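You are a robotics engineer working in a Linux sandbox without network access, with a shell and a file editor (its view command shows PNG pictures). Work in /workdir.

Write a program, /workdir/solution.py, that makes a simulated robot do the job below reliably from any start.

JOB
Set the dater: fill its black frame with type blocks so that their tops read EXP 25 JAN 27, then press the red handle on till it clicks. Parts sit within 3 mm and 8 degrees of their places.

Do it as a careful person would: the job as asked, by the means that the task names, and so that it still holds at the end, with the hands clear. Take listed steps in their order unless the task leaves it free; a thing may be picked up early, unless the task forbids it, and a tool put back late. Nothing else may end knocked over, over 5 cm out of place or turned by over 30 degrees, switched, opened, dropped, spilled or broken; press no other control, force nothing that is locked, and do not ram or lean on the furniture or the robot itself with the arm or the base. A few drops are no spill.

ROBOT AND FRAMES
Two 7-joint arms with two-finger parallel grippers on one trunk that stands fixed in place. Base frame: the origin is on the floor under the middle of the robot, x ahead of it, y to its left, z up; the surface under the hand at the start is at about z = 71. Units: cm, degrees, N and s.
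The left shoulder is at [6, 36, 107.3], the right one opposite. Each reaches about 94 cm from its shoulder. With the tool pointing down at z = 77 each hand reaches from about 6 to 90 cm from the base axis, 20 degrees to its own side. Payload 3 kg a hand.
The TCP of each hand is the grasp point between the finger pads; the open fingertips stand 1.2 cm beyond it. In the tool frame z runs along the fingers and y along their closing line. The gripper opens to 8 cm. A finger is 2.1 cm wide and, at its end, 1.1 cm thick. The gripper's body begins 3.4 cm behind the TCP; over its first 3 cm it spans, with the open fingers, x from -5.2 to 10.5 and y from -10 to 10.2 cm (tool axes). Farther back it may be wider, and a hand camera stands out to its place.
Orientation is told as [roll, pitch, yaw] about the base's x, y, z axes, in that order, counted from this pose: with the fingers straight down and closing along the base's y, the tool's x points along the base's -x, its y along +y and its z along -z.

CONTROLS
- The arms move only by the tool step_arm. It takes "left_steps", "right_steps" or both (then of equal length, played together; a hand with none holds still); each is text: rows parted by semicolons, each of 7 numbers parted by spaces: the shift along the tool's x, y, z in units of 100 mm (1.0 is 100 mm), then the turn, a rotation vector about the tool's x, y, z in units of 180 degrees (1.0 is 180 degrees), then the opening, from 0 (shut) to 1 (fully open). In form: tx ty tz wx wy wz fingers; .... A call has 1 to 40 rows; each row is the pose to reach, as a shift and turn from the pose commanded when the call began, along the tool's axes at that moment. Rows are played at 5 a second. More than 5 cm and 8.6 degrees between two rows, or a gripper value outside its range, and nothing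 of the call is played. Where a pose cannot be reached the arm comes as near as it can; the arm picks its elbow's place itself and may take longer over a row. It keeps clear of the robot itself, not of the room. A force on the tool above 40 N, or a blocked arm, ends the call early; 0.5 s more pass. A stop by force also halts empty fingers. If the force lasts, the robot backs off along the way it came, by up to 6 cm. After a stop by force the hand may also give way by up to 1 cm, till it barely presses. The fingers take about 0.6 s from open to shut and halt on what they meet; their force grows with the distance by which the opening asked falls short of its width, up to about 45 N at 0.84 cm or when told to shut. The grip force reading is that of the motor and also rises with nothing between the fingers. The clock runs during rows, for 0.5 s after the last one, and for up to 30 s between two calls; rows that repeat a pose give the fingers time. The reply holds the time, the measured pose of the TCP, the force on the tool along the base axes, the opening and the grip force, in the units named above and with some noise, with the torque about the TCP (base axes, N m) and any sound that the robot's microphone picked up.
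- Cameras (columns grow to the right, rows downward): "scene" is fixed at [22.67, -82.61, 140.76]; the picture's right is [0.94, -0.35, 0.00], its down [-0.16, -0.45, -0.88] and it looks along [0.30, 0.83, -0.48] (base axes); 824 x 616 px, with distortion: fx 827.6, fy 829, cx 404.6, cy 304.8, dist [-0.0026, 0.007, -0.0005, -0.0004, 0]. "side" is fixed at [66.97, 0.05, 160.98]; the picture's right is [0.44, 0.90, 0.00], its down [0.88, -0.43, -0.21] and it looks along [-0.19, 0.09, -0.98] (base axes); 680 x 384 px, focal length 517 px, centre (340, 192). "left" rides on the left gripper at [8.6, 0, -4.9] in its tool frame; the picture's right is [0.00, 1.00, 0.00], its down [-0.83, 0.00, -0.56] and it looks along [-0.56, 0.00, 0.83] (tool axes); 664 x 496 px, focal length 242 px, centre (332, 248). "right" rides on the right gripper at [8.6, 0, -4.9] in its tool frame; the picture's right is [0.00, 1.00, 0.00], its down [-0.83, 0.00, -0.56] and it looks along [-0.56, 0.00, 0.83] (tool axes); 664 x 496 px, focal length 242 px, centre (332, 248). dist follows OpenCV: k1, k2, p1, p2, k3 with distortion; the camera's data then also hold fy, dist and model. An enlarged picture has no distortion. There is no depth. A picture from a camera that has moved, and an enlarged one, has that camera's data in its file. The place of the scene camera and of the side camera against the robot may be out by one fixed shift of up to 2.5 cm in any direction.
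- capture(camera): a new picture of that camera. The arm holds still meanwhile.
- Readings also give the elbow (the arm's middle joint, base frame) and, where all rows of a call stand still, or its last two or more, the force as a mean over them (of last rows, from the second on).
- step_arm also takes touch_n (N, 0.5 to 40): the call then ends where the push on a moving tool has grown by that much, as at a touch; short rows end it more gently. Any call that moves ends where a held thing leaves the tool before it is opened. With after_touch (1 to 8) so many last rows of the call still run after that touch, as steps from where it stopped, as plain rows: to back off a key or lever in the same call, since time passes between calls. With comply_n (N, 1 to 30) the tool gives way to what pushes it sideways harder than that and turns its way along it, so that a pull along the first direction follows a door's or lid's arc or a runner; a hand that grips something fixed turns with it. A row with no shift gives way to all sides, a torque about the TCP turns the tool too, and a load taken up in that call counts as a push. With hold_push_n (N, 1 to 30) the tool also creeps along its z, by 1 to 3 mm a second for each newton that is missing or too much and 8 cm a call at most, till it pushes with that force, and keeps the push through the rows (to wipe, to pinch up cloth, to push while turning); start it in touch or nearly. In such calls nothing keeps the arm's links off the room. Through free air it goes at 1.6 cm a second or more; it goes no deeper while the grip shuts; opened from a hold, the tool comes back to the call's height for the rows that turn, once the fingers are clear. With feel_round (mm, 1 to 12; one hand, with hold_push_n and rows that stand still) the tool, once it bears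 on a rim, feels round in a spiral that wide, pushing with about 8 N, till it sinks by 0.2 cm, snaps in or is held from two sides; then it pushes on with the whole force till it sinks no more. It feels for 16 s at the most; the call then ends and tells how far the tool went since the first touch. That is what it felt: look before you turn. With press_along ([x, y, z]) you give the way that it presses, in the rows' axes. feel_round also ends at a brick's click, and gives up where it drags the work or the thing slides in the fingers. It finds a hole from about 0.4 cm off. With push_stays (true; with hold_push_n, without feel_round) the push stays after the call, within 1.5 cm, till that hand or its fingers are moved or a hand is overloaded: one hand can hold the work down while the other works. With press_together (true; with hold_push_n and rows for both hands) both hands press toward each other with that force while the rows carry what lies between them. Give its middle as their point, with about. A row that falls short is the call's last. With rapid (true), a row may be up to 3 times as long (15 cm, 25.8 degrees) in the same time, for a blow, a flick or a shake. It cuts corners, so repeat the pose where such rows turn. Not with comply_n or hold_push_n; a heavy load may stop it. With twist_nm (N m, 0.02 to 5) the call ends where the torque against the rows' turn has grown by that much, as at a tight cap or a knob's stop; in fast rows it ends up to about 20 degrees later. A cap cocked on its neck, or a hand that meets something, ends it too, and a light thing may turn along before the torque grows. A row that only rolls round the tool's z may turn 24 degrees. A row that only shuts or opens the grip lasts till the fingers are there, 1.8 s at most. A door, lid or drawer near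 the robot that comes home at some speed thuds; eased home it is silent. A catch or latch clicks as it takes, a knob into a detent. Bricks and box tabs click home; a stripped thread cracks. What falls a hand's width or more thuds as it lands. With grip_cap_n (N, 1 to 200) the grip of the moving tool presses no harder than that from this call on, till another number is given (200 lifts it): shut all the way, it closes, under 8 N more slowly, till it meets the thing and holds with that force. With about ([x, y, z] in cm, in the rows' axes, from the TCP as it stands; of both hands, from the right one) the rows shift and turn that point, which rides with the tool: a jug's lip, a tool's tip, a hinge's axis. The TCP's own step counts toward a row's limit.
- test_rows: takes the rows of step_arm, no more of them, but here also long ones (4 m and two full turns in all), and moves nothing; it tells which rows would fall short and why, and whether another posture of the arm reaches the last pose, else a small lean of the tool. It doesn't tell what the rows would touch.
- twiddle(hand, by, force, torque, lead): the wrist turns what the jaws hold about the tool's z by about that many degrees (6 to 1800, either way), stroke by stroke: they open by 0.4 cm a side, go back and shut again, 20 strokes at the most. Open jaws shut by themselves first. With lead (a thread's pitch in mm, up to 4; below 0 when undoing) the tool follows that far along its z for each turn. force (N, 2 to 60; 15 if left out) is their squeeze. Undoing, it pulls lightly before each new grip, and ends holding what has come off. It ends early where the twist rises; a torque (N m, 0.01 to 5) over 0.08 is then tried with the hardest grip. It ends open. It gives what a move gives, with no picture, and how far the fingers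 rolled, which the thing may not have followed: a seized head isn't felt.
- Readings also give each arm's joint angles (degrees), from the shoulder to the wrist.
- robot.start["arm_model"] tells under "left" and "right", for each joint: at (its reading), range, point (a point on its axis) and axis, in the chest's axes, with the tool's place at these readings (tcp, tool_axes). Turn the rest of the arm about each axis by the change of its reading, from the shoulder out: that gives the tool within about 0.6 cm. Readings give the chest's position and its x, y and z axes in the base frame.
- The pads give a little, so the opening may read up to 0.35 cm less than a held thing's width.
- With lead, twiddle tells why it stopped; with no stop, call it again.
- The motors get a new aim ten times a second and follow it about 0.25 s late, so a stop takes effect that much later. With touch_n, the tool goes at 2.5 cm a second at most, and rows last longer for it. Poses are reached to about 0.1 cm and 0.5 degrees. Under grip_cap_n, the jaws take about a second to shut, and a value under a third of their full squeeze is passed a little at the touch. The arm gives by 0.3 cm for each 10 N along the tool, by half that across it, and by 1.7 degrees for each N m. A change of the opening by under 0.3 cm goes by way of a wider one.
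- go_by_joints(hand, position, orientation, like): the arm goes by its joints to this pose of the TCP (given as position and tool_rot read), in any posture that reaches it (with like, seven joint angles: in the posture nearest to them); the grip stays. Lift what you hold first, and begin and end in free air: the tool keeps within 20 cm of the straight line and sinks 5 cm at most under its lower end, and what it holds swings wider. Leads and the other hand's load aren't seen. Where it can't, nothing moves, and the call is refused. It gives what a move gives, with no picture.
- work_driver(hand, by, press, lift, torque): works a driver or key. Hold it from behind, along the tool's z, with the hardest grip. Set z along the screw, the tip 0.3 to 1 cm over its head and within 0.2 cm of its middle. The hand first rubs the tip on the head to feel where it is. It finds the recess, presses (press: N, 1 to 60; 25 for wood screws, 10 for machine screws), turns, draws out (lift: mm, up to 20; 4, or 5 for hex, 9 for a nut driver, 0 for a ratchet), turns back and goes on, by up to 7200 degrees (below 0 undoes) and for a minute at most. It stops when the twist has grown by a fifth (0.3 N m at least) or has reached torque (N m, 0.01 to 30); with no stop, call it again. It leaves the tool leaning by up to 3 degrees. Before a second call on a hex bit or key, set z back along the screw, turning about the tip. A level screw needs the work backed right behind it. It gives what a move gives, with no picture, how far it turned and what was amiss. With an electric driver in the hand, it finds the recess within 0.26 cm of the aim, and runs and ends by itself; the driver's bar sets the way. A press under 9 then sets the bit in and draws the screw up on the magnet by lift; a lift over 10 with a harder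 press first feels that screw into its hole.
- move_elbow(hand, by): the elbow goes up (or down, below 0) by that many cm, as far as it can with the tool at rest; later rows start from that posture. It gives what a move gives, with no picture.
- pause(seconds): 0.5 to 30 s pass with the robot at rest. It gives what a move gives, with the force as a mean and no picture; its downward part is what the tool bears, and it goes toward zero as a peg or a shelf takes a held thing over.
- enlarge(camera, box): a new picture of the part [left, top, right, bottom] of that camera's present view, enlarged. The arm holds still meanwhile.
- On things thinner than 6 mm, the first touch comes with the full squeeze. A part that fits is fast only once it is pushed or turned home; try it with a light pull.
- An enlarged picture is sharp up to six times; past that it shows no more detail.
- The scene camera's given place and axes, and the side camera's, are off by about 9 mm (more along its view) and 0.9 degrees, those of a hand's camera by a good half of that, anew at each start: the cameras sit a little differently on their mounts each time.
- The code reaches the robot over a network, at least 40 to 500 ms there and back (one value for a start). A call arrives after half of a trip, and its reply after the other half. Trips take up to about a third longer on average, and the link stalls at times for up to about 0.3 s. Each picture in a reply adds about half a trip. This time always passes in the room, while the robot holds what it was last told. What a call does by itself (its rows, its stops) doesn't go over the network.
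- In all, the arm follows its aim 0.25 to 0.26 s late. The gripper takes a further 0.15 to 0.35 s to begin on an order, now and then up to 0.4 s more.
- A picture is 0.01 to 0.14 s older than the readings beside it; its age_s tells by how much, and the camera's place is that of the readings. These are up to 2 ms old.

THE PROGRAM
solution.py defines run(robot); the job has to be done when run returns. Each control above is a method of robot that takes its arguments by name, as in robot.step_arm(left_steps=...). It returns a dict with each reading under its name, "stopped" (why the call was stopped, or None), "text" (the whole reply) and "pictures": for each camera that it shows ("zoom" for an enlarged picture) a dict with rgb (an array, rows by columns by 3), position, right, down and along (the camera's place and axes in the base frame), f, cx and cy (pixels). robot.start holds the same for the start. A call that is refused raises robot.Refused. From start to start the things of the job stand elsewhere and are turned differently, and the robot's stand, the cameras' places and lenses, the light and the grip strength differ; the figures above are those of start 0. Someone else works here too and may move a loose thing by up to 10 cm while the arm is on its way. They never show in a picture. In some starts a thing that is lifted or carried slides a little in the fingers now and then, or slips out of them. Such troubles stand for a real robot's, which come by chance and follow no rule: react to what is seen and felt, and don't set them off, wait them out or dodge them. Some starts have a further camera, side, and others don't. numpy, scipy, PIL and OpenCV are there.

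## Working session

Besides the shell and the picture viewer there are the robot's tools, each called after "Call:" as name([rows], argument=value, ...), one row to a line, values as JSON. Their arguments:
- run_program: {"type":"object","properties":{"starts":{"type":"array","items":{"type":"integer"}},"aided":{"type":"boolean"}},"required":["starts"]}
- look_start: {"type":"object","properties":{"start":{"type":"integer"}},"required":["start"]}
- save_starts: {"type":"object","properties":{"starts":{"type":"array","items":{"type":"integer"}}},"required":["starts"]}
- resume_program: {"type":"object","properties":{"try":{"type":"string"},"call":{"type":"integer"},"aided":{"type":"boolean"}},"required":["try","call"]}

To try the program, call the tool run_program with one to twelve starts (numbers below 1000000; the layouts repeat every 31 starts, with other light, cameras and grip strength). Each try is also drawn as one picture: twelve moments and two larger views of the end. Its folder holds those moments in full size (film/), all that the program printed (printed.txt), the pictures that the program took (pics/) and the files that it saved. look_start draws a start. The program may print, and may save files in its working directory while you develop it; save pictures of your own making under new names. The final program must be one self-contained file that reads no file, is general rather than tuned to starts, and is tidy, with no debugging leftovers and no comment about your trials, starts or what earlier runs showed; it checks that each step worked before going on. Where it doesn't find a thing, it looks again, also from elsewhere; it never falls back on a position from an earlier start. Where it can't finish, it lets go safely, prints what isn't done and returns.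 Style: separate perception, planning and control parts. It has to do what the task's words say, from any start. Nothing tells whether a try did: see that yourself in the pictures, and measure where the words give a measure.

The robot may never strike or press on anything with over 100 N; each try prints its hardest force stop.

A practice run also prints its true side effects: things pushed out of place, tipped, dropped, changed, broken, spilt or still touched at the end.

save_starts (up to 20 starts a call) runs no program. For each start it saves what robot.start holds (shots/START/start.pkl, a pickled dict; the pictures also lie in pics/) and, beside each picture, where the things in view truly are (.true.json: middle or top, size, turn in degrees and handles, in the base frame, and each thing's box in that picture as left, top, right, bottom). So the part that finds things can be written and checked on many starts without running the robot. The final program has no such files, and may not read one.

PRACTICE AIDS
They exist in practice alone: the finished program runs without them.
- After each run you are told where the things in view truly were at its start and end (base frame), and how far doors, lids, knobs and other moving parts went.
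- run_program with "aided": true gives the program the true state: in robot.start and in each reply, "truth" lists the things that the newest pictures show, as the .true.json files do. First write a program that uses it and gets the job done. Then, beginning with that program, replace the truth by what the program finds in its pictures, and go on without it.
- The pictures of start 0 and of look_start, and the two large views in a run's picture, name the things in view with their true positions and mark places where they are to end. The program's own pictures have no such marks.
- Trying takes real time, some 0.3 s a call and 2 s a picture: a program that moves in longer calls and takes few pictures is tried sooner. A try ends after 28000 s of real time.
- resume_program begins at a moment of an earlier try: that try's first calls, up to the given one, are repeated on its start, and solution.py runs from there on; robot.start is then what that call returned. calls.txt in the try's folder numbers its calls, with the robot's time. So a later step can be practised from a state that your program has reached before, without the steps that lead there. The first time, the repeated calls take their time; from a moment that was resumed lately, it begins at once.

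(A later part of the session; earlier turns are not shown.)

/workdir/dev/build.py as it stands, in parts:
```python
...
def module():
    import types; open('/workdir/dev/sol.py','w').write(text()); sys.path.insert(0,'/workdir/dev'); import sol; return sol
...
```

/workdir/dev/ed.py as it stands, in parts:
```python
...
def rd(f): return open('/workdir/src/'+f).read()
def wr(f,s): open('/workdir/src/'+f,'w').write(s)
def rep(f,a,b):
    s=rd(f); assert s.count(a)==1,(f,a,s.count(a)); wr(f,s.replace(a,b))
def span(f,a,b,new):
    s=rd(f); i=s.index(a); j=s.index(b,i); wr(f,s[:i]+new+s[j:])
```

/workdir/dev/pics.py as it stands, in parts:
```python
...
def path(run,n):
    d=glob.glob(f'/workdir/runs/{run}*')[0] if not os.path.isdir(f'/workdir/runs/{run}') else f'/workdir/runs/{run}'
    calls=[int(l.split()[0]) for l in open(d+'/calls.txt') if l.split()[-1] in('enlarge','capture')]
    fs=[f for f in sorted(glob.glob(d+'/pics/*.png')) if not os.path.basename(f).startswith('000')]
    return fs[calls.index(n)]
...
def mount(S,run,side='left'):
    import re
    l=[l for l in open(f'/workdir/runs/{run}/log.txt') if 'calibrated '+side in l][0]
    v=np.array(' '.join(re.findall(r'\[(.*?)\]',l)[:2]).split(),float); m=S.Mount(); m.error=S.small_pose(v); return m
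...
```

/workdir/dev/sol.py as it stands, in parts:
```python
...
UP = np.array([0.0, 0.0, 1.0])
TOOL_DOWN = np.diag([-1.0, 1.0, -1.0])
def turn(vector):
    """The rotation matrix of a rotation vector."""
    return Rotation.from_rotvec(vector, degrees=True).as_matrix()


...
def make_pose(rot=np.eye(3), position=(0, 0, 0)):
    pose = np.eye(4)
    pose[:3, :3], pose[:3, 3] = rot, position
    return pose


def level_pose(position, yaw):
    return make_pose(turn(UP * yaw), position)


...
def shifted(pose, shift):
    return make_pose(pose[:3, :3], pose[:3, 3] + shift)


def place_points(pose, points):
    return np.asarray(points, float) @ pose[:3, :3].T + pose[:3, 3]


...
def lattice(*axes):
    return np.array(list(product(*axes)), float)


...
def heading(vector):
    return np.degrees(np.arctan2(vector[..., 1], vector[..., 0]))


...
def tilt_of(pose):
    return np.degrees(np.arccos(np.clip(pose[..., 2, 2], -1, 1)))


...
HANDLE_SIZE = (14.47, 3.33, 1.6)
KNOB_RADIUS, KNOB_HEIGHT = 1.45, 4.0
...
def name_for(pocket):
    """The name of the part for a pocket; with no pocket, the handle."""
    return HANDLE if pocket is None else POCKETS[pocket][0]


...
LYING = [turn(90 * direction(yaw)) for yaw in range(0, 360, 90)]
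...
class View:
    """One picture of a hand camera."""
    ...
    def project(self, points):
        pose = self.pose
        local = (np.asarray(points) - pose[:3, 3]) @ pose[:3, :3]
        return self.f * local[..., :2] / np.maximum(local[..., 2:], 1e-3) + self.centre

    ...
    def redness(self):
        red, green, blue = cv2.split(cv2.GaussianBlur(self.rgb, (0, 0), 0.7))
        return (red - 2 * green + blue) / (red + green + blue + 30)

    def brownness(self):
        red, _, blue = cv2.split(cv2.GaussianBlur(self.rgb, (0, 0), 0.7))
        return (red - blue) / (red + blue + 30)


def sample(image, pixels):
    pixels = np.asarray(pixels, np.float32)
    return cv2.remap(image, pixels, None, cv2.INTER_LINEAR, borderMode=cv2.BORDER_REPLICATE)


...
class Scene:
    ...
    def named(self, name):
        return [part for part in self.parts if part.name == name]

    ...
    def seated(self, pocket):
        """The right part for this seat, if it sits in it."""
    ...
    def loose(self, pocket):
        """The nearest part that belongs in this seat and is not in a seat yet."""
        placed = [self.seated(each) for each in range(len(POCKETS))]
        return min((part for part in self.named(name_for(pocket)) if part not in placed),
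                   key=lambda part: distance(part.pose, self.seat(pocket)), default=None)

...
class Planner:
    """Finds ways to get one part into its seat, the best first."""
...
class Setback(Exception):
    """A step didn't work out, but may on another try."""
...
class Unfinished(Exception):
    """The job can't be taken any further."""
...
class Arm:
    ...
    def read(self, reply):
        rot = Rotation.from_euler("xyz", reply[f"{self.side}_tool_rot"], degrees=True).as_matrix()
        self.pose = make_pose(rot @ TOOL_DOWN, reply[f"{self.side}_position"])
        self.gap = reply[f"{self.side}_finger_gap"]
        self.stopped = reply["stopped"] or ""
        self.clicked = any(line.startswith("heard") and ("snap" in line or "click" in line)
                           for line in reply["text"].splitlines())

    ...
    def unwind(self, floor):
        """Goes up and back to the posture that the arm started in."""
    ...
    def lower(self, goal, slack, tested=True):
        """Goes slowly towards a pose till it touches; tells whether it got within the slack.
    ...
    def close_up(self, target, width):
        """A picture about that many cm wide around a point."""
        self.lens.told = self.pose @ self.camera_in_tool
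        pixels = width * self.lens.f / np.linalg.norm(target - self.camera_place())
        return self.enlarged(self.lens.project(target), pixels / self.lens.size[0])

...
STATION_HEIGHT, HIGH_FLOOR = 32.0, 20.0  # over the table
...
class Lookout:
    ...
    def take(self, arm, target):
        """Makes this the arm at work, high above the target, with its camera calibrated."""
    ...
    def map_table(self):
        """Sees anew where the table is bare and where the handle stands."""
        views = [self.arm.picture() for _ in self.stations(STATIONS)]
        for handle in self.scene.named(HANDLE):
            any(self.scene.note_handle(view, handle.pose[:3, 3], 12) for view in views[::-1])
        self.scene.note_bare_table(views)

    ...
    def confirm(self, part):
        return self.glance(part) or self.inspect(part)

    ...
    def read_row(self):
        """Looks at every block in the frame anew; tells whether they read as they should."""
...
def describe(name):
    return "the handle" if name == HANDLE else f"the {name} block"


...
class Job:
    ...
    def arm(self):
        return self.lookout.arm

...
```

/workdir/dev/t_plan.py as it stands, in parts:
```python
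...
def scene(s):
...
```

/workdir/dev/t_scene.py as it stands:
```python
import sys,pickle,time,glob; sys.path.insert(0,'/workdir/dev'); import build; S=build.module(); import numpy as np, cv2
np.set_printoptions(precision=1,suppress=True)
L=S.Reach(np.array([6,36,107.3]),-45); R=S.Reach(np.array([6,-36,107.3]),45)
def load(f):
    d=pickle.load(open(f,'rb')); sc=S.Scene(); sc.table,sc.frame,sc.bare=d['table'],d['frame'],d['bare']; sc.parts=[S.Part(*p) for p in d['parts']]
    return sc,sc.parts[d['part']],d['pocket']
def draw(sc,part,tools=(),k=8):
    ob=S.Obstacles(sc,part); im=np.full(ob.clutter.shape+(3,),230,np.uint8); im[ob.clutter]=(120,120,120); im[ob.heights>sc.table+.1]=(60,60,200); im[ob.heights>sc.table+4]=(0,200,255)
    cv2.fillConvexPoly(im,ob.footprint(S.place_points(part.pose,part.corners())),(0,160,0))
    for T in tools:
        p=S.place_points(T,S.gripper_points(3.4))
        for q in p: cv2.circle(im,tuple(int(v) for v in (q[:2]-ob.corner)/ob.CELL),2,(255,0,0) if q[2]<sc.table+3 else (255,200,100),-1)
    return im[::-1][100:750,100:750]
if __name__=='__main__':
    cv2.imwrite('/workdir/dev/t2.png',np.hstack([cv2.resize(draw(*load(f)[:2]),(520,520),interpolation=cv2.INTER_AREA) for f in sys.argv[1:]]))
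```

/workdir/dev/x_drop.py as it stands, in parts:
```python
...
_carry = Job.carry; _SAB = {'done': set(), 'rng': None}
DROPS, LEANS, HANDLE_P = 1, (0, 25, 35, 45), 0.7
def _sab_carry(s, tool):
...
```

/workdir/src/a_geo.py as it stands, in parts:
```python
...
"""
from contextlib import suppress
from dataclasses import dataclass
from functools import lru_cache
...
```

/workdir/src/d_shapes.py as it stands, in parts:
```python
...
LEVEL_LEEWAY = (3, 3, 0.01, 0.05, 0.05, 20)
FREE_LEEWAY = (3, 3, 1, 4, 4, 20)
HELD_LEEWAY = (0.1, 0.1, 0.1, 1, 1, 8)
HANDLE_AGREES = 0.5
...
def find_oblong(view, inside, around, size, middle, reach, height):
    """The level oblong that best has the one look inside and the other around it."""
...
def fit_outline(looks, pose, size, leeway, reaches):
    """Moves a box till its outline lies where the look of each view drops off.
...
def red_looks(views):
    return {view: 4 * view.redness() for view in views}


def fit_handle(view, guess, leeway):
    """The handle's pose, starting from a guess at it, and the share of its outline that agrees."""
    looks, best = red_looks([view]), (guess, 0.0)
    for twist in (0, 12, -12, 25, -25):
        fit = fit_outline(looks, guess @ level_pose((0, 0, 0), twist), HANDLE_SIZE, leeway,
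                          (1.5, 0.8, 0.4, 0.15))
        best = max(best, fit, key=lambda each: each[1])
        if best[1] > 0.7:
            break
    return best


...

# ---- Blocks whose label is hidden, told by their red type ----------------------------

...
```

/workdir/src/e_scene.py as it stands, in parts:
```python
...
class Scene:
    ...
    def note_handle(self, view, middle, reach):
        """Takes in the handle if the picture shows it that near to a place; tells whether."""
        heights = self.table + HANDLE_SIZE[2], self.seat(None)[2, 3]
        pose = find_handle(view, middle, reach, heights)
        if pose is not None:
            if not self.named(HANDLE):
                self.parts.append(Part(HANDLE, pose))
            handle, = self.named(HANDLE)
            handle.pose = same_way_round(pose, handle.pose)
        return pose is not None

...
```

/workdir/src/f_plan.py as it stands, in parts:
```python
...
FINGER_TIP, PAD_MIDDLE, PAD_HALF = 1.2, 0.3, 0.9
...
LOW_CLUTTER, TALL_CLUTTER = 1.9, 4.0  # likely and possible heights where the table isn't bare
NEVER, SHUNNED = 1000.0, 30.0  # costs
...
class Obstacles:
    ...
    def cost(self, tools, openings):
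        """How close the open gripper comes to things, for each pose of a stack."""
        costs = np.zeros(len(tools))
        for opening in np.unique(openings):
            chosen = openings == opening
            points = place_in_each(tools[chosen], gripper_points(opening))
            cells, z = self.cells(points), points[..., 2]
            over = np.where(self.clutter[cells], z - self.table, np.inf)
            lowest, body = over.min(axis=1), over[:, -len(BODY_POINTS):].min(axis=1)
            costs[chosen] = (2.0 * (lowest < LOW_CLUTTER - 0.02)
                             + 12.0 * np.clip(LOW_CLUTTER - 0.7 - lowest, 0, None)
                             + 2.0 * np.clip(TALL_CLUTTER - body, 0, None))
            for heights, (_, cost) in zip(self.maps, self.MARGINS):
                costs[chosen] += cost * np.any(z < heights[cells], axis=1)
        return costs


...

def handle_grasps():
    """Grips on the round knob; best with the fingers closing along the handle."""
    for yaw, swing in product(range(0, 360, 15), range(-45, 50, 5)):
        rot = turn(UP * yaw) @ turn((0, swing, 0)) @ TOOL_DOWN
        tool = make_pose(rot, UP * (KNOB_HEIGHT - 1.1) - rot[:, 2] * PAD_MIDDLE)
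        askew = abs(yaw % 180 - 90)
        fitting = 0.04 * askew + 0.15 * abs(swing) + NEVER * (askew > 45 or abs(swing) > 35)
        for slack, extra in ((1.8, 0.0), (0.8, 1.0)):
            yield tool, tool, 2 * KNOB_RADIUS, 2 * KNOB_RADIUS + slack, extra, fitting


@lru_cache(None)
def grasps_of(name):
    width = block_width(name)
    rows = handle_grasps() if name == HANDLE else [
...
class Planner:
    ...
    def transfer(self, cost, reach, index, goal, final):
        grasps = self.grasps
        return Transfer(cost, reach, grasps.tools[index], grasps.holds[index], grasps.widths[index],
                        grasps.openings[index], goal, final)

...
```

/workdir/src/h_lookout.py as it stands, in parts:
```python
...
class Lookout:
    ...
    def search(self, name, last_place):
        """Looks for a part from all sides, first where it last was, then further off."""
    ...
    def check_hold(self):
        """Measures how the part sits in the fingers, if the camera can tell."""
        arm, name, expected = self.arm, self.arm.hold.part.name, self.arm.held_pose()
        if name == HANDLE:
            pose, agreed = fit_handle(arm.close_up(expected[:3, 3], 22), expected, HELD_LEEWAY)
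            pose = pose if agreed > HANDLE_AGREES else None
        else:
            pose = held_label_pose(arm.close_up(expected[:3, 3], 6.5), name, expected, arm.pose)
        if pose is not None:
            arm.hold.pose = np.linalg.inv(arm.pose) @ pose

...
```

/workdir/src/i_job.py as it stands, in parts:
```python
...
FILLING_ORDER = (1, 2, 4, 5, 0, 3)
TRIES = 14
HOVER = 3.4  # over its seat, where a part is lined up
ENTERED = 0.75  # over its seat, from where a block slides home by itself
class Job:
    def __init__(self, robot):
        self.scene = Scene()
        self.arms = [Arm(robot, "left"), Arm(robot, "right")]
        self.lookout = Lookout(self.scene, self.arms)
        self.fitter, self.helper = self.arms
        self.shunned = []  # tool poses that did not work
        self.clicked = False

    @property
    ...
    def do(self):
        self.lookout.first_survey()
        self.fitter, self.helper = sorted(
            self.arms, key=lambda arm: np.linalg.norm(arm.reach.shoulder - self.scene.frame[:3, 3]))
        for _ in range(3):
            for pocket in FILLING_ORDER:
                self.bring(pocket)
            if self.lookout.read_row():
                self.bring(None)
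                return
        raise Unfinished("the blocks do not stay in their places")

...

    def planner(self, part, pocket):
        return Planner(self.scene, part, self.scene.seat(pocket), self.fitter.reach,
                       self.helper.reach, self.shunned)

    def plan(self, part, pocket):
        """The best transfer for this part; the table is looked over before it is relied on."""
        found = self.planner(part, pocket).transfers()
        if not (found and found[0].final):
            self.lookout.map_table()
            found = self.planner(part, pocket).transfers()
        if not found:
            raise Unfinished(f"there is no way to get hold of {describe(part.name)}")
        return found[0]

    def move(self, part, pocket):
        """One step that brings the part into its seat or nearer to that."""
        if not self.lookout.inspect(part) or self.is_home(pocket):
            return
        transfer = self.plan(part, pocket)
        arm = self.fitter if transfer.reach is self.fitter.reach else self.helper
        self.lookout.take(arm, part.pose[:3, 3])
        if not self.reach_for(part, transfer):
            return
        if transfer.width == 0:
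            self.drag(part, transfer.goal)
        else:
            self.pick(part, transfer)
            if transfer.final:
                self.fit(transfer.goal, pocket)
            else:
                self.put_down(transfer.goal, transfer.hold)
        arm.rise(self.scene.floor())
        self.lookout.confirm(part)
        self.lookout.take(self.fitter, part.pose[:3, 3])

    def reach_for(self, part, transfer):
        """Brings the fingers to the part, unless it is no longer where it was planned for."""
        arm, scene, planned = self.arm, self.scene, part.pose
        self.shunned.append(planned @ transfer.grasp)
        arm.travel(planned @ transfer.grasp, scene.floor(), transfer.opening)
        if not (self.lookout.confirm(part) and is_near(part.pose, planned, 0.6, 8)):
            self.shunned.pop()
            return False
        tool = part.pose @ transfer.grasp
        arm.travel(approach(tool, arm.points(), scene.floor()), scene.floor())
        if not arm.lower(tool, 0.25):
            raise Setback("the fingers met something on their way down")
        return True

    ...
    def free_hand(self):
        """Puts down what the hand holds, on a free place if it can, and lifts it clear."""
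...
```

View /workdir/dev/t1.png

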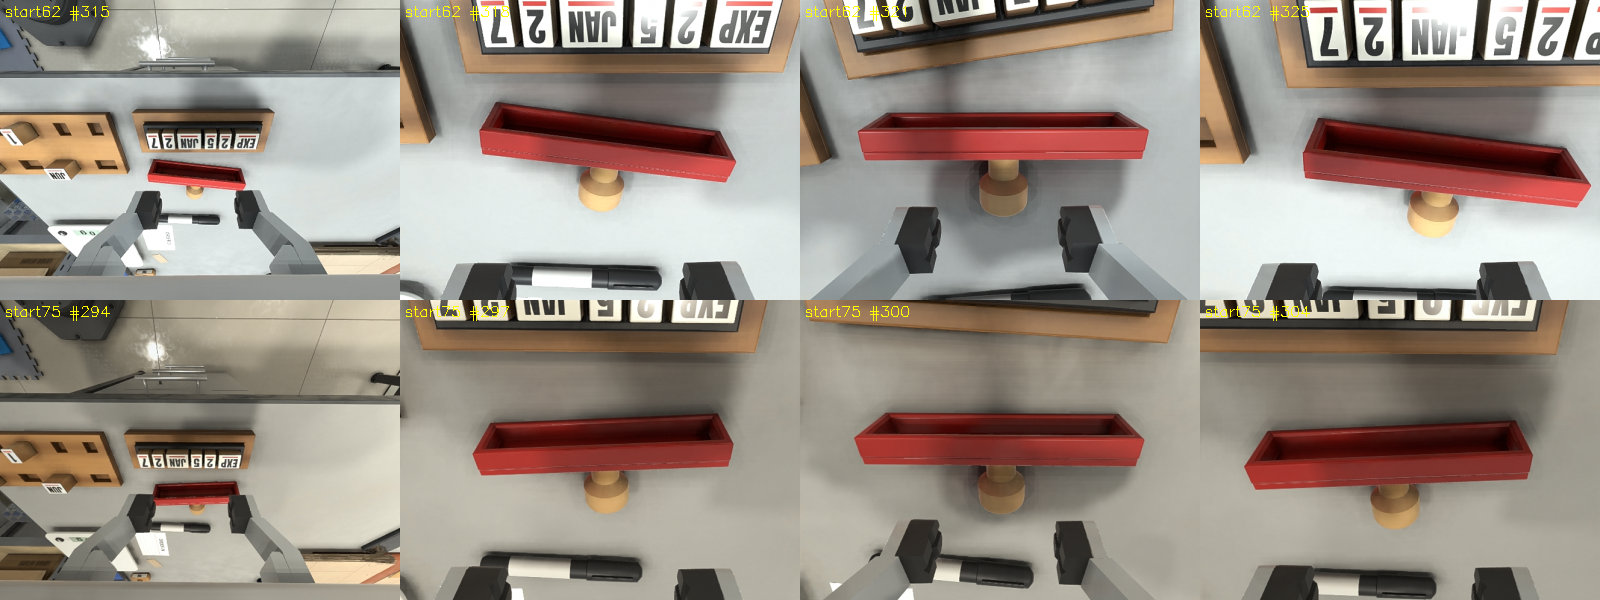

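```bash
cd /workdir && cp -r src /tmp/src_before_I && cat dev/ed.py && cat > /tmp/e1.py <<'EOF'
import sys; sys.path.insert(0,'/workdir/dev')
from ed import *
span('d_shapes.py','def fit_handle(view','# ---- Blocks whose label is hidden','''def fit_red_box(view, guess, size, leeway):
    """A red box's pose, starting from a guess at it, and the share of its outline that agrees."""
    looks, best = red_looks([view]), (guess, 0.0)
    for twist in (0, 12, -12, 25, -25):
        fit = fit_outline(looks, guess @ level_pose((0, 0, 0), twist), size, leeway,
                          (1.5, 0.8, 0.4, 0.15))
        best = max(best, fit, key=lambda each: each[1])
        if best[1] > 0.7:
            break
    return best


def knob_shown(view, handle):
    """The share of the knob's head that looks like wood, if the handle has this pose."""
    head = lattice((-0.8, 0, 0.8), (-0.8, 0, 0.8), KNOB_HEIGHT - np.array([0.4, 0.9, 1.4]))
    wood = np.float32((view.brownness() > 0.12) & (view.redness() < 0.1))
    return sample(wood, [view.project(place_points(handle, head))]).mean()


def find_handle(view, middle, reach, table, seat):
    """The pose of the handle, on the table, in its seat, toppled or leaning, or None."""
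    length, width, height = HANDLE_SIZE
    toppled = [level_pose((0, 0, -width / 2), yaw) @ make_pose(LYING[0], (0, -height / 2, 0))
               for yaw in (0, 180)]
    red = 5 * view.redness() - 0.1
    best, most = None, 0.0
    for size, top, ways in ((HANDLE_SIZE, table + height, [np.eye(4)]),
                            (HANDLE_SIZE, seat[2, 3], [np.eye(4)]),
                            ((length, height, width), table + width, toppled)):
        score, guess = find_oblong(view, red, 1 - red, HANDLE_SIZE, middle, reach, top - 0.3)
        for leeway, handicap in ((LEVEL_LEEWAY, 0.0), (FREE_LEEWAY, 0.18)) if score > 0.3 else ():
            box, agreed = fit_red_box(view, shifted(guess, 0.3 * UP), size, leeway)
            for way in ways:
                merit = agreed - handicap + 0.5 * knob_shown(view, box @ way)
                if agreed > HANDLE_AGREES and merit > most:
                    best, most = box @ way, merit
    return best


''')
rep('e_scene.py','''        heights = self.table + HANDLE_SIZE[2], self.seat(None)[2, 3]
        pose = find_handle(view, middle, reach, heights)
''','''        pose = find_handle(view, middle, reach, self.table, self.seat(None))
''')
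rep('h_lookout.py','''            pose, agreed = fit_handle(arm.close_up(expected[:3, 3], 22), expected, HELD_LEEWAY)
''','''            view = arm.close_up(expected[:3, 3], 22)
            pose, agreed = fit_red_box(view, expected, HANDLE_SIZE, HELD_LEEWAY)
''')
EOF
python3 /tmp/e1.py && cat > dev/t_handle.py <<'EOF'
import sys,re,glob,time; sys.path.insert(0,'/workdir/dev'); import build, pics; S=build.module(); import numpy as np
np.set_printoptions(precision=2,suppress=True)
for run in sys.argv[1:]:
    log=open(f'/workdir/runs/{run}/log.txt').read()
    table=float(re.search(r'table ([\d.]+)',log)[1]); fr=np.array(re.search(r'frame \[(.*?) \|',log)[1].split(),float)
    seat=S.level_pose(fr+S.UP*S.SEATED_HANDLE,0)
    for m in list(re.finditer(r'(?:glance#(\d+) handle \w+ \[(.*?) \| (.*?)\] res 0(.*))',log))[:7]:
        n=int(m[1]); place=np.array(m[2].split(),float)
        call=[l for l in open(f'/workdir/runs/{run}/calls.txt') if l.split()[0]==str(n)]
        p=pics.load(run,n); side='left' if 'calibrated right' not in log else None
        if side is None: continue
        v=S.View(p,pics.mount(S,run,side)); t=time.time()
        pose=S.find_handle(v,place,3,table,seat)
        print(run,n,'old',place,m[3],m[4],'| new',None if pose is None else (pose[:3,3],pose[:3,3]+pose[:3,2]*1.2,round(float(S.heading(pose[:3,0])),1),round(float(S.tilt_of(pose)),1),round(float(S.knob_shown(v,pose)),2)),'%.1fs'%(time.time()-t))
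EOF
export OMP_NUM_THREADS=1 OPENBLAS_NUM_THREADS=1; python3 dev/t_handle.py 027_start62 027_start75 027_start65 027_start71 025_start34 025_start35 026_start32
```

```text
def sub(f,a,b,n=1):
    f='/workdir/src/'+f; s=open(f).read(); assert a in s,(f,a); open(f,'w').write(s.replace(a,b,n))
def between(f,a,b,new):
    f='/workdir/src/'+f; s=open(f).read(); i=s.index(a); j=s.index(b,i+1) if b else len(s); open(f,'w').write(s[:i]+new+s[j:])
def rd(f): return open('/workdir/src/'+f).read()
def wr(f,s): open('/workdir/src/'+f,'w').write(s)
def rep(f,a,b):
    s=rd(f); assert s.count(a)==1,(f,a,s.count(a)); wr(f,s.replace(a,b))
def span(f,a,b,new):
    s=rd(f); i=s.index(a); j=s.index(b,i); wr(f,s[:i]+new+s[j:])
027_start62 298 old [74.81 15.04 72.55] 29.2 t0.0  err[-0.09 -0.06 -0.05] yaw-179.8 tilt 0 | new (array([74.81, 15.04, 72.55]), array([74.81, 15.04, 73.75]), 29.2, 0.0, 1.0) 2.3s
027_start62 301 old [74.83 15.03 72.56] 29.2 t0.0  err[-0.07 -0.07 -0.04] yaw-179.8 tilt 0 | new (array([74.83, 15.03, 72.56]), array([74.83, 15.03, 73.76]), 29.2, 0.0, 1.0) 2.0s
027_start62 318 old [74.63 15.1  72.3 ] 36.8 t22.1  err[-0.4   0.24  0.82] yaw179.9 tilt 94 | new (array([74.49, 15.32, 72.63]), array([75.21, 14.36, 72.55]), 36.8, 93.8, 1.0) 2.8s
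027_start62 321 old [72.65 14.05 70.76] 37.0 t5.5  err[-2.59 -0.54 -0.64] yaw180.0 tilt 94 | new (array([74.46, 15.36, 72.67]), array([75.18, 14.41, 72.58]), 36.9, 94.3, 1.0) 2.8s
027_start62 325 old [74.13 15.15 73.  ] 36.4 t19.5  err[-0.93  0.34  1.53] yaw179.5 tilt 94 | new (array([74.5 , 15.32, 72.64]), array([75.22, 14.36, 72.56]), 36.8, 93.7, 1.0) 3.5s
027_start62 328 old [72.73 14.03 70.49] 37.0 t6.7  err[-2.49 -0.59 -0.91] yaw180.0 tilt 94 | new (array([74.46, 15.33, 72.65]), array([75.18, 14.37, 72.56]), 36.9, 94.3, 1.0) 3.5s
027_start62 332 old [74.11 15.19 72.98] 36.5 t19.3  err[-0.95  0.38  1.52] yaw179.5 tilt 94 | new (array([74.48, 15.36, 72.62]), array([75.2 , 14.4 , 72.54]), 36.8, 93.7, 0.97) 2.7s
027_start75 277 old [77.74  4.67 72.57] 20.0 t0.0  err[ 0.15  0.27 -0.03] yaw-180.0 tilt 0 | new (array([77.74,  4.67, 72.57]), array([77.74,  4.67, 73.77]), 20.0, 0.0, 1.0) 2.2s
027_start75 280 old [77.64  4.45 72.6 ] 20.2 t0.0  err[ 0.04  0.05 -0.  ] yaw-179.8 tilt 0 | new (array([77.64,  4.45, 72.6 ]), array([77.64,  4.45, 73.8 ]), 20.2, 0.0, 1.0) 1.7s
027_start75 297 old [73.33  4.97 72.39] 47.9 t18.5  err[-0.28  0.42  0.93] yaw180.0 tilt 94 | new (array([73.15,  5.11, 72.68]), array([74.04,  4.31, 72.59]), 48.1, 94.3, 1.0) 3.4s
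027_start75 300 old [73.55  5.52 71.23] 47.8 t16.2  err[-0.59  1.46 -0.22] yaw179.7 tilt 94 | new (array([73.16,  5.13, 72.69]), array([74.05,  4.33, 72.6 ]), 48.0, 94.1, 1.0) 3.5s
027_start75 304 old [73.34  5.03 72.43] 47.7 t13.7  err[-0.34  0.55  0.99] yaw179.7 tilt 94 | new (array([73.17,  5.14, 72.67]), array([74.06,  4.34, 72.58]), 48.2, 94.1, 1.0) 2.9s
027_start75 307 old [72.86  4.87 71.43] 48.0 t17.3  err[-1.3   0.81 -0.03] yaw180.0 tilt 94 | new (array([73.16,  5.14, 72.69]), array([74.05,  4.34, 72.6 ]), 48.0, 94.1, 1.0) 3.8s
027_start75 311 old [73.3   4.99 72.42] 48.0 t15.0  err[-0.36  0.49  0.98] yaw-180.0 tilt 94 | new (array([73.14,  5.12, 72.67]), array([74.03,  4.32, 72.58]), 48.2, 94.2, 1.0) 3.3s
027_start65 369 old [74.03  7.18 72.55] 65.2 t0.0  err[-0.17 -0.12 -0.05] yaw0.2 tilt 0 | new (array([74.03,  7.19, 72.55]), array([74.03,  7.19, 73.75]), 65.2, 0.0, 1.0) 2.1s
027_start65 372 old [74.12  7.24 72.57] 65.1 t0.0  err[-0.08 -0.06 -0.03] yaw0.1 tilt 0 | new (array([74.12,  7.24, 72.57]), array([74.12,  7.24, 73.77]), 65.1, 0.0, 1.0) 1.9s
027_start65 389 old [73.43  8.35 72.57] 61.8 t0.0  err[-0.07 -0.15 -0.03] yaw-0.2 tilt 0 | new (array([73.42,  8.34, 72.56]), array([73.42,  8.34, 73.76]), 61.8, 0.0, 1.0) 2.2s
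027_start65 392 old [73.43  8.35 72.58] 61.8 t0.0  err[-0.07 -0.15 -0.02] yaw-0.2 tilt 0 | new (array([73.43,  8.34, 72.58]), array([73.43,  8.34, 73.78]), 61.8, 0.0, 1.0) 1.9s
027_start65 410 old [69.62 14.41 75.09] 45.4 t0.0  err[ 0.02 -0.09 -0.01] yaw0.4 tilt 0 | new (array([69.61, 14.41, 75.08]), array([69.61, 14.41, 76.28]), 45.4, 0.0, 1.0) 2.2s
027_start71 365 old [70.84  7.88 72.51] 72.4 t0.0  err[-0.06 -0.02 -0.09] yaw-0.6 tilt 0 | new (array([70.84,  7.88, 72.51]), array([70.84,  7.88, 73.71]), 72.5, 0.0, 1.0) 3.2s
027_start71 368 old [70.84  7.87 72.52] 72.7 t0.0  err[-0.06 -0.03 -0.08] yaw-0.3 tilt 0 | new (array([70.84,  7.88, 72.52]), array([70.84,  7.88, 73.72]), 72.7, 0.0, 1.0) 1.8s
027_start71 385 old [62.49 14.35 75.22] 44.3 t0.6  err[-0.12 -0.05  0.02] yaw0.3 tilt 0 | new (array([62.5 , 14.35, 75.23]), array([62.49, 14.36, 76.43]), 44.3, 0.5, 1.0) 3.2s
027_start71 388 old [62.49 14.33 75.17] 44.4 t1.1  err[-0.13 -0.06 -0.03] yaw0.4 tilt 0 | new (array([62.49, 14.34, 75.18]), array([62.47, 14.35, 76.38]), 44.4, 1.1, 1.0) 2.7s
027_start71 406 old [62.47 14.42 75.02] 45.1 t0.0  err[-0.03 -0.08 -0.08] yaw0.1 tilt 0 | new (array([62.47, 14.42, 75.02]), array([62.47, 14.42, 76.22]), 45.1, 0.0, 1.0) 2.2sTraceback (most recent call last):
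  File "/workdir/dev/t_handle.py", line 4, in <module>
    log=open(f'/workdir/runs/{run}/log.txt').read()
        ~~~~^^^^^^^^^^^^^^^^^^^^^^^^^^^^^^^^
FileNotFoundError: [Errno 2] No such file or directory: '/workdir/runs/025_start34/log.txt'
```

```bash
cd /workdir && cat > /tmp/e2.py <<'EOF'
import sys; sys.path.insert(0,'/workdir/dev')
from ed import *
span('f_plan.py','def handle_grasps():','@lru_cache(None)\ndef grasps_of','''def handle_grasps():
    """Grips on the round knob; best with the fingers closing along the handle."""
    for yaw, swing in product(range(0, 360, 15), range(-115, 120, 5)):
        rot, askew = turn(UP * yaw) @ turn((0, swing, 0)) @ TOOL_DOWN, abs(yaw % 180 - 90)
        if abs(swing) > 45 and askew > 30:
            continue
        fitting = 0.04 * askew + 0.15 * abs(swing) + NEVER * (askew > 45 or abs(swing) > 35)
        for back in (0.0, 0.4) if abs(swing) > 35 else (0.0,):
            tool = make_pose(rot, UP * (KNOB_HEIGHT - 1.1) - rot[:, 2] * (PAD_MIDDLE + back))
            for slack, extra in ((1.8, back), (0.8, back + 1.0)):
                yield tool, tool, 2 * KNOB_RADIUS, 2 * KNOB_RADIUS + slack, extra, fitting


''')
rep('f_plan.py','''                             + 2.0 * np.clip(TALL_CLUTTER - body, 0, None))
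''','''                             + 2.0 * np.clip(TALL_CLUTTER - body, 0, None)
                             + 12.0 * (body < LOW_CLUTTER + 0.4))
''')
rep('i_job.py','''        if not arm.lower(tool, 0.25):
            raise Setback("the fingers met''','''        if not arm.lower(tool, 0.3 if transfer.final else 0.45):
            raise Setback("the fingers met''')
EOF
python3 /tmp/e2.py && cat > /tmp/t3.py <<'EOF'
import sys,time; sys.path.insert(0,'/workdir/dev'); from t_scene import *
import glob
for f,pose in (('runs/027_start62',None),('runs/027_start75',None)):
    fs=sorted(glob.glob('/workdir/'+f+'/scene*.pkl')); print(fs)
EOF
python3 /tmp/t3.py; cat dev/t_up.py | head -40; cat dev/t_plan.py
```

```text
['/workdir/runs/027_start62/scene1.pkl', '/workdir/runs/027_start62/scene2.pkl', '/workdir/runs/027_start62/scene3.pkl', '/workdir/runs/027_start62/scene4.pkl', '/workdir/runs/027_start62/scene5.pkl']
[]
import sys; sys.path.insert(0,'/workdir/dev'); from t_scene import *; import pics
def seq(sc,b,k):
    out=[]; t0=time.time()
    for it in range(6):
        P=S.Planner(sc,b,sc.seat(k),L,R).transfers()
        if not P: out.append('NONE'); break
        p=P[0]; out.append('%s%.1f l%d>%d t%d w%.1f %s'%('' if p.reach is L else 'R',p.cost,S.lean_of(b.pose@p.grasp),S.lean_of(p.goal@p.hold),round(S.tilt_of(p.goal)),p.width,p.goal[:2,3])); b.pose=S.laid_flat(b,p.goal,sc.table)
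        if p.final: break
    print('%.0fs'%(time.time()-t0),' | '.join(out),flush=True)
if __name__=='__main__':
    for run,c in (('025_start32',(66,69,72,75,80)),):
        m=pics.mount(S,run); sc,b,k=load(f'runs/{run}/scene1.pkl'); b.pose=S.hidden_blocks([S.View(pics.load(run,a),m) for a in c],'2',71)[0]; seq(sc,b,k)
    for f,xy in (('43/scene4',(73,1)),('43/scene4',(80,8)),('34/scene1',(69.5,6.5)),('37/scene1',(53.2,15.6)),('40/scene1',(65.2,9.1))):
      for yaw in (30,100):
        sc,b,k=load(f'runs/022_start{f}.pkl'); b.pose=S.level_pose((*xy,sc.table),yaw)@S.make_pose(S.UPTURNED); print(f,end=' '); seq(sc,b,k)
import sys,pickle,time; sys.path.insert(0,'/workdir/dev'); import build; S=build.module(); import numpy as np, cv2, layouts
np.set_printoptions(precision=1,suppress=True)
N={'exp':'EXP','two':'2','five':'5','jan':'JAN','seven':'7','one':'1','jun':'JUN','three':'3'}
L=S.Reach(np.array([6,36,107.3]),-45); R=S.Reach(np.array([6,-36,107.3]),45)
def scene(s):
    th=layouts.things(s); sc=S.Scene(); g=sc.floor_grid()
    f=[t for t in th if t['name']=='dater frame']; sc.frame=S.level_pose([*(f[0]['centre'][:2] if f else (62.6,21.6)),73.5],-135)
    d=np.array(sc.frame[:2,3])-[69.6,21.6]; q=g[...,:2]-d
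    def rect(c,size,yaw): return (np.abs((q-c)@S.turn(S.UP*yaw)[:2,:2])<np.array(size)/2).all(-1)
    e=(q-[41.8,1.0])@S.turn(S.UP*45)[:2,:2]; sc.bare=(e[...,0]>0)&(e[...,1]<0)
    for c,size,yaw in (((75,-19.8),(17.5,22.5),-135),((83.8,-8.1),(13,8),-47),((83.2,5.6),(13,2.2),45),((55.3,3.0),(22,11.5),45)): sc.bare&=~rect(c,size,yaw)
    for t in th:
        if 'block' in t['name']: sc.parts.append(S.Part(N[t['name'].split()[0]],S.level_pose(np.array(t['centre'])+[0,0,1.5],t['yaw'])))
        if t['name']=='dater handle': sc.parts.append(S.Part(S.HANDLE,S.level_pose([*t["centre"][:2],72.6],t["yaw"])))
    return sc
def say(p,part): return '%s%s%s %.1f/%d'%(part.name,'' if p.final else '*','' if p.reach is L else 'R',p.cost,S.lean_of(part.pose@p.grasp))
if __name__=='__main__':
  for s in map(int,sys.argv[1:]):
    sc=scene(s); out=[]; t0=time.time()
    for k in (1,2,4,5,0,3,None):
        c=[b for b in sc.parts if b.name==(S.HANDLE if k is None else S.POCKETS[k][0]) and not getattr(b,"seated",0)]
        if not c: continue
        b=c[0]
        for it in range(3):
            P=S.Planner(sc,b,sc.seat(k),L,R).transfers()
            if not P: out.append('%s NONE %s'%(b.name,b.pose[:2,3])); b.seated=True; break
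            out.append(say(P[0],b)); b.pose=P[0].goal
            if P[0].final: b.seated=True; break
    print(s,'%.0fs'%(time.time()-t0),' | '.join(out))
```

```bash
cd /workdir && cat > dev/t_topple.py <<'EOF'
import sys; sys.path.insert(0,'/workdir/dev'); from t_up import *
for xy,yaw in (((74.49,15.32),36.8),((74.49,15.32),216.8),((77,17),45),((72,10),120),((78,12),0),((60,12),-30),((80,25),200)):
    sc,b,k=load('runs/027_start62/scene1.pkl'); b.pose=S.level_pose((*xy,72.63),yaw)@S.make_pose(S.turn((93.8,0,0))); print(xy,yaw,end=' '); seq(sc,b,k)
EOF
export OMP_NUM_THREADS=1 OPENBLAS_NUM_THREADS=1; python3 dev/t_topple.py
```

```text
(74.49, 15.32) 36.8 3s NONE
(74.49, 15.32) 216.8 0s NONE
(77, 17) 45 0s NONE
(72, 10) 120 9s 1.6 l0>0 t94 w0.0 [70.3  3.7] | 26.5 l0>0 t90 w1.4 [68.5  0.5] | 17.6 l30>59 t0 w1.4 [82. 29.] | 0.0 l0>0 t0 w2.2 [71.5 23.5]
(78, 12) 0 7s 3.2 l0>0 t94 w0.0 [73.4  7.4] | 27.5 l0>0 t90 w1.4 [68.5  2. ] | 16.9 l35>55 t0 w1.4 [83.5 29. ] | 0.2 l0>0 t0 w2.2 [71.5 23.5]
(60, 12) -30 9s 30.2 l1>5 t90 w1.4 [68.5  2. ] | 16.9 l35>55 t0 w1.4 [83.5 29. ] | 0.2 l0>0 t0 w2.2 [71.5 23.5]
(80, 25) 200 2s 16.9 l38>55 t0 w1.4 [83.5 29. ] | 0.2 l0>0 t0 w2.2 [71.5 23.5]
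```

```bash
cd /workdir && sed -i 's/scene1.pkl/scene5.pkl/' dev/t_topple.py; export OMP_NUM_THREADS=1 OPENBLAS_NUM_THREADS=1; python3 dev/t_topple.py; python3 dev/t_scene.py runs/027_start62/scene5.pkl
```

```text
(74.49, 15.32) 36.8 3s 27.6 l3>0 t90 w2.9 [65.5  0.5] | R15.3 l30>59 t0 w2.9 [65.5  0.5] | 0.0 l0>0 t0 w2.9 [69.5 21.6]
(74.49, 15.32) 216.8 3s 28.5 l3>0 t90 w2.9 [68.5 -1. ] | 15.7 l39>50 t0 w2.9 [68.5 -2.5] | 0.0 l0>0 t0 w2.9 [69.5 21.6]
(77, 17) 45 3s 27.7 l3>0 t90 w2.9 [65.5  0.5] | R15.3 l30>59 t0 w2.9 [65.5  0.5] | 0.0 l0>0 t0 w2.9 [69.5 21.6]
(72, 10) 120 3s 32.9 l1>5 t90 w2.9 [70.   3.5] | R16.6 l30>59 t0 w2.9 [65.5  0.5] | 0.0 l0>0 t0 w2.9 [69.5 21.6]
(78, 12) 0 3s 27.7 l3>0 t90 w2.9 [65.5  0.5] | R15.3 l30>59 t0 w2.9 [65.5  0.5] | 0.0 l0>0 t0 w2.9 [69.5 21.6]
(60, 12) -30 3s 32.2 l1>5 t90 w2.9 [65.5  0.5] | R15.3 l30>59 t0 w2.9 [65.5  0.5] | 0.0 l0>0 t0 w2.9 [69.5 21.6]
(80, 25) 200 0s NONE
```

```bash
cd /workdir && cat > /tmp/e3.py <<'EOF'
import sys; sys.path.insert(0,'/workdir/dev')
from ed import *
rep('i_job.py','TRIES = 14\n','ROUNDS, STEPS, SETBACKS = 3, 10, 3  # steps and setbacks for one part in one round\n')
rep('i_job.py','''        self.shunned = []  # tool poses that did not work
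        self.clicked = False
''','''        self.shunned = defaultdict(list)  # for each name, tool poses that did not work
        self.clicked = False
        self.trouble = "a part does not stay in its place"
''')
span('i_job.py','''        for _ in range(3):
            for pocket in FILLING_ORDER''','    def planner(self','''        for step in (self.fill_frame, lambda: self.bring(None)):
            if not any(step() for _ in range(ROUNDS)):
                raise Unfinished(self.trouble)

    def fill_frame(self):
        """One round over the pockets; tells whether the row then reads as it should."""
        for pocket in FILLING_ORDER:
            self.bring(pocket)
        return self.lookout.read_row()

    def is_home(self, pocket):
        return self.scene.seated(pocket) is not None and (pocket is not None or self.clicked)

    def bring(self, pocket):
        """Gets the right part into a seat, trying anew after setbacks; tells whether it did."""
        name, last_place, setbacks = name_for(pocket), None, 0
        for _ in range(STEPS):
            if self.is_home(pocket) or setbacks == SETBACKS:
                break
            part, known = self.scene.loose(pocket), len(self.scene.named(name))
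            try:
                if part is None or last_place is not None and known < self.expected:
                    pass
            except Dropped:
                pass
        return self.is_home(pocket)

''')
EOF
echo skip
```

```text
skip
```

```bash
cd /workdir && cat > /tmp/e3.py <<'EOF'
import sys; sys.path.insert(0,'/workdir/dev')
from ed import *
rep('a_geo.py','from contextlib import suppress\n','from collections import defaultdict\nfrom contextlib import suppress\n')
rep('i_job.py','TRIES = 14\n','ROUNDS = 3\nSTEPS, SETBACKS = 10, 3  # at the most, for one part in one round\n')
rep('i_job.py','''        self.shunned = []  # tool poses that did not work
        self.clicked = False
''','''        self.shunned = defaultdict(list)  # for each part's name, tool poses that did not work
        self.clicked = False
        self.trouble = "a block does not stay in its place"
''')
span('i_job.py','''        self.fitter, self.helper = sorted(''','    def plan(self','''        frame = self.scene.frame[:3, 3]
        self.fitter, self.helper = sorted(
            self.arms, key=lambda arm: np.linalg.norm(arm.reach.shoulder - frame))
        if not (any(self.fill_frame() for _ in range(ROUNDS))
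                and any(self.attempt(None) for _ in range(ROUNDS))):
            raise Unfinished(self.trouble)

    def fill_frame(self):
        """Goes once through the pockets; tells whether the row then reads as it should."""
        for pocket in FILLING_ORDER:
            self.attempt(pocket)
        return self.lookout.read_row()

    def attempt(self, pocket):
        """Tells whether a seat could be filled; if not, it is left for the next round."""
        try:
            self.bring(pocket)
        except Unfinished as trouble:
            self.trouble = trouble
            self.free_hand()
        return self.is_home(pocket)

    def is_home(self, pocket):
        return self.scene.seated(pocket) is not None and (pocket is not None or self.clicked)

    def bring(self, pocket):
        """Gets the right part into a seat, trying anew after a drop or a setback."""
        name, last_place, setbacks, trouble = name_for(pocket), None, 0, "it does not stay in place"
        for _ in range(STEPS):
            if self.is_home(pocket) or setbacks == SETBACKS:
                break
            part = self.scene.loose(pocket)
            try:
                if part is None:
                    self.lookout.search(name, last_place)
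                else:
                    last_place = part.pose[:3, 3]
                    self.move(part, pocket)
            except Dropped as drop:
                last_place, trouble = self.arm.pose[:3, 3], drop
                self.lookout.search(name, last_place)
            except Setback as setback:
                last_place, trouble, setbacks = self.arm.pose[:3, 3], setback, setbacks + 1
                self.free_hand()
                self.arm.unwind(self.scene.table + HIGH_FLOOR)
                self.lookout.map_table()
        if not self.is_home(pocket):
            raise Unfinished(f"{describe(name)} could not be fitted: {trouble}")

    def planner(self, part, pocket):
        return Planner(self.scene, part, self.scene.seat(pocket), self.fitter.reach,
                       self.helper.reach, self.shunned[part.name])

''')
s=rd('i_job.py')
s=s.replace('self.shunned.append(','self.shunned[part.name].append(').replace('self.shunned.pop()','self.shunned[part.name].pop()')
wr('i_job.py',s)
EOF
python3 /tmp/e3.py && grep -n shunned src/i_job.py
```

```text
19:        self.shunned = defaultdict(list)  # for each part's name, tool poses that did not work
80:                       self.helper.reach, self.shunned[part.name])
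116:        self.shunned[part.name].append(planned @ transfer.grasp)
119:            self.shunned[part.name].pop()
129:        self.shunned[part.name].pop()
190:        self.shunned[part.name].append(rest @ hold)
199:        self.shunned[part.name].pop()
```

```bash
cd /workdir && cat > /tmp/e4.py <<'EOF'
import sys; sys.path.insert(0,'/workdir/dev')
from ed import *
rep('i_job.py','''            try:
                if part is None:
''','''            try:
                self.lookout.take(self.fitter, self.scene.frame[:3, 3])
                if part is None:
''')
rep('i_job.py','''        self.lookout.confirm(part)
        self.lookout.take(self.fitter, part.pose[:3, 3])
''','''        self.lookout.confirm(part)
''')
EOF
python3 /tmp/e4.py && sed -i 's/DROPS, LEANS, HANDLE_P = 1, (0, 25, 35, 45), 0.7/DROPS, LEANS, HANDLE_P = 1, (0, 25, 35, 45), 0.7/' dev/x_drop.py && python3 dev/build.py dev/hooks.py dev/x_drop.py
```

```text
2257 lines
```

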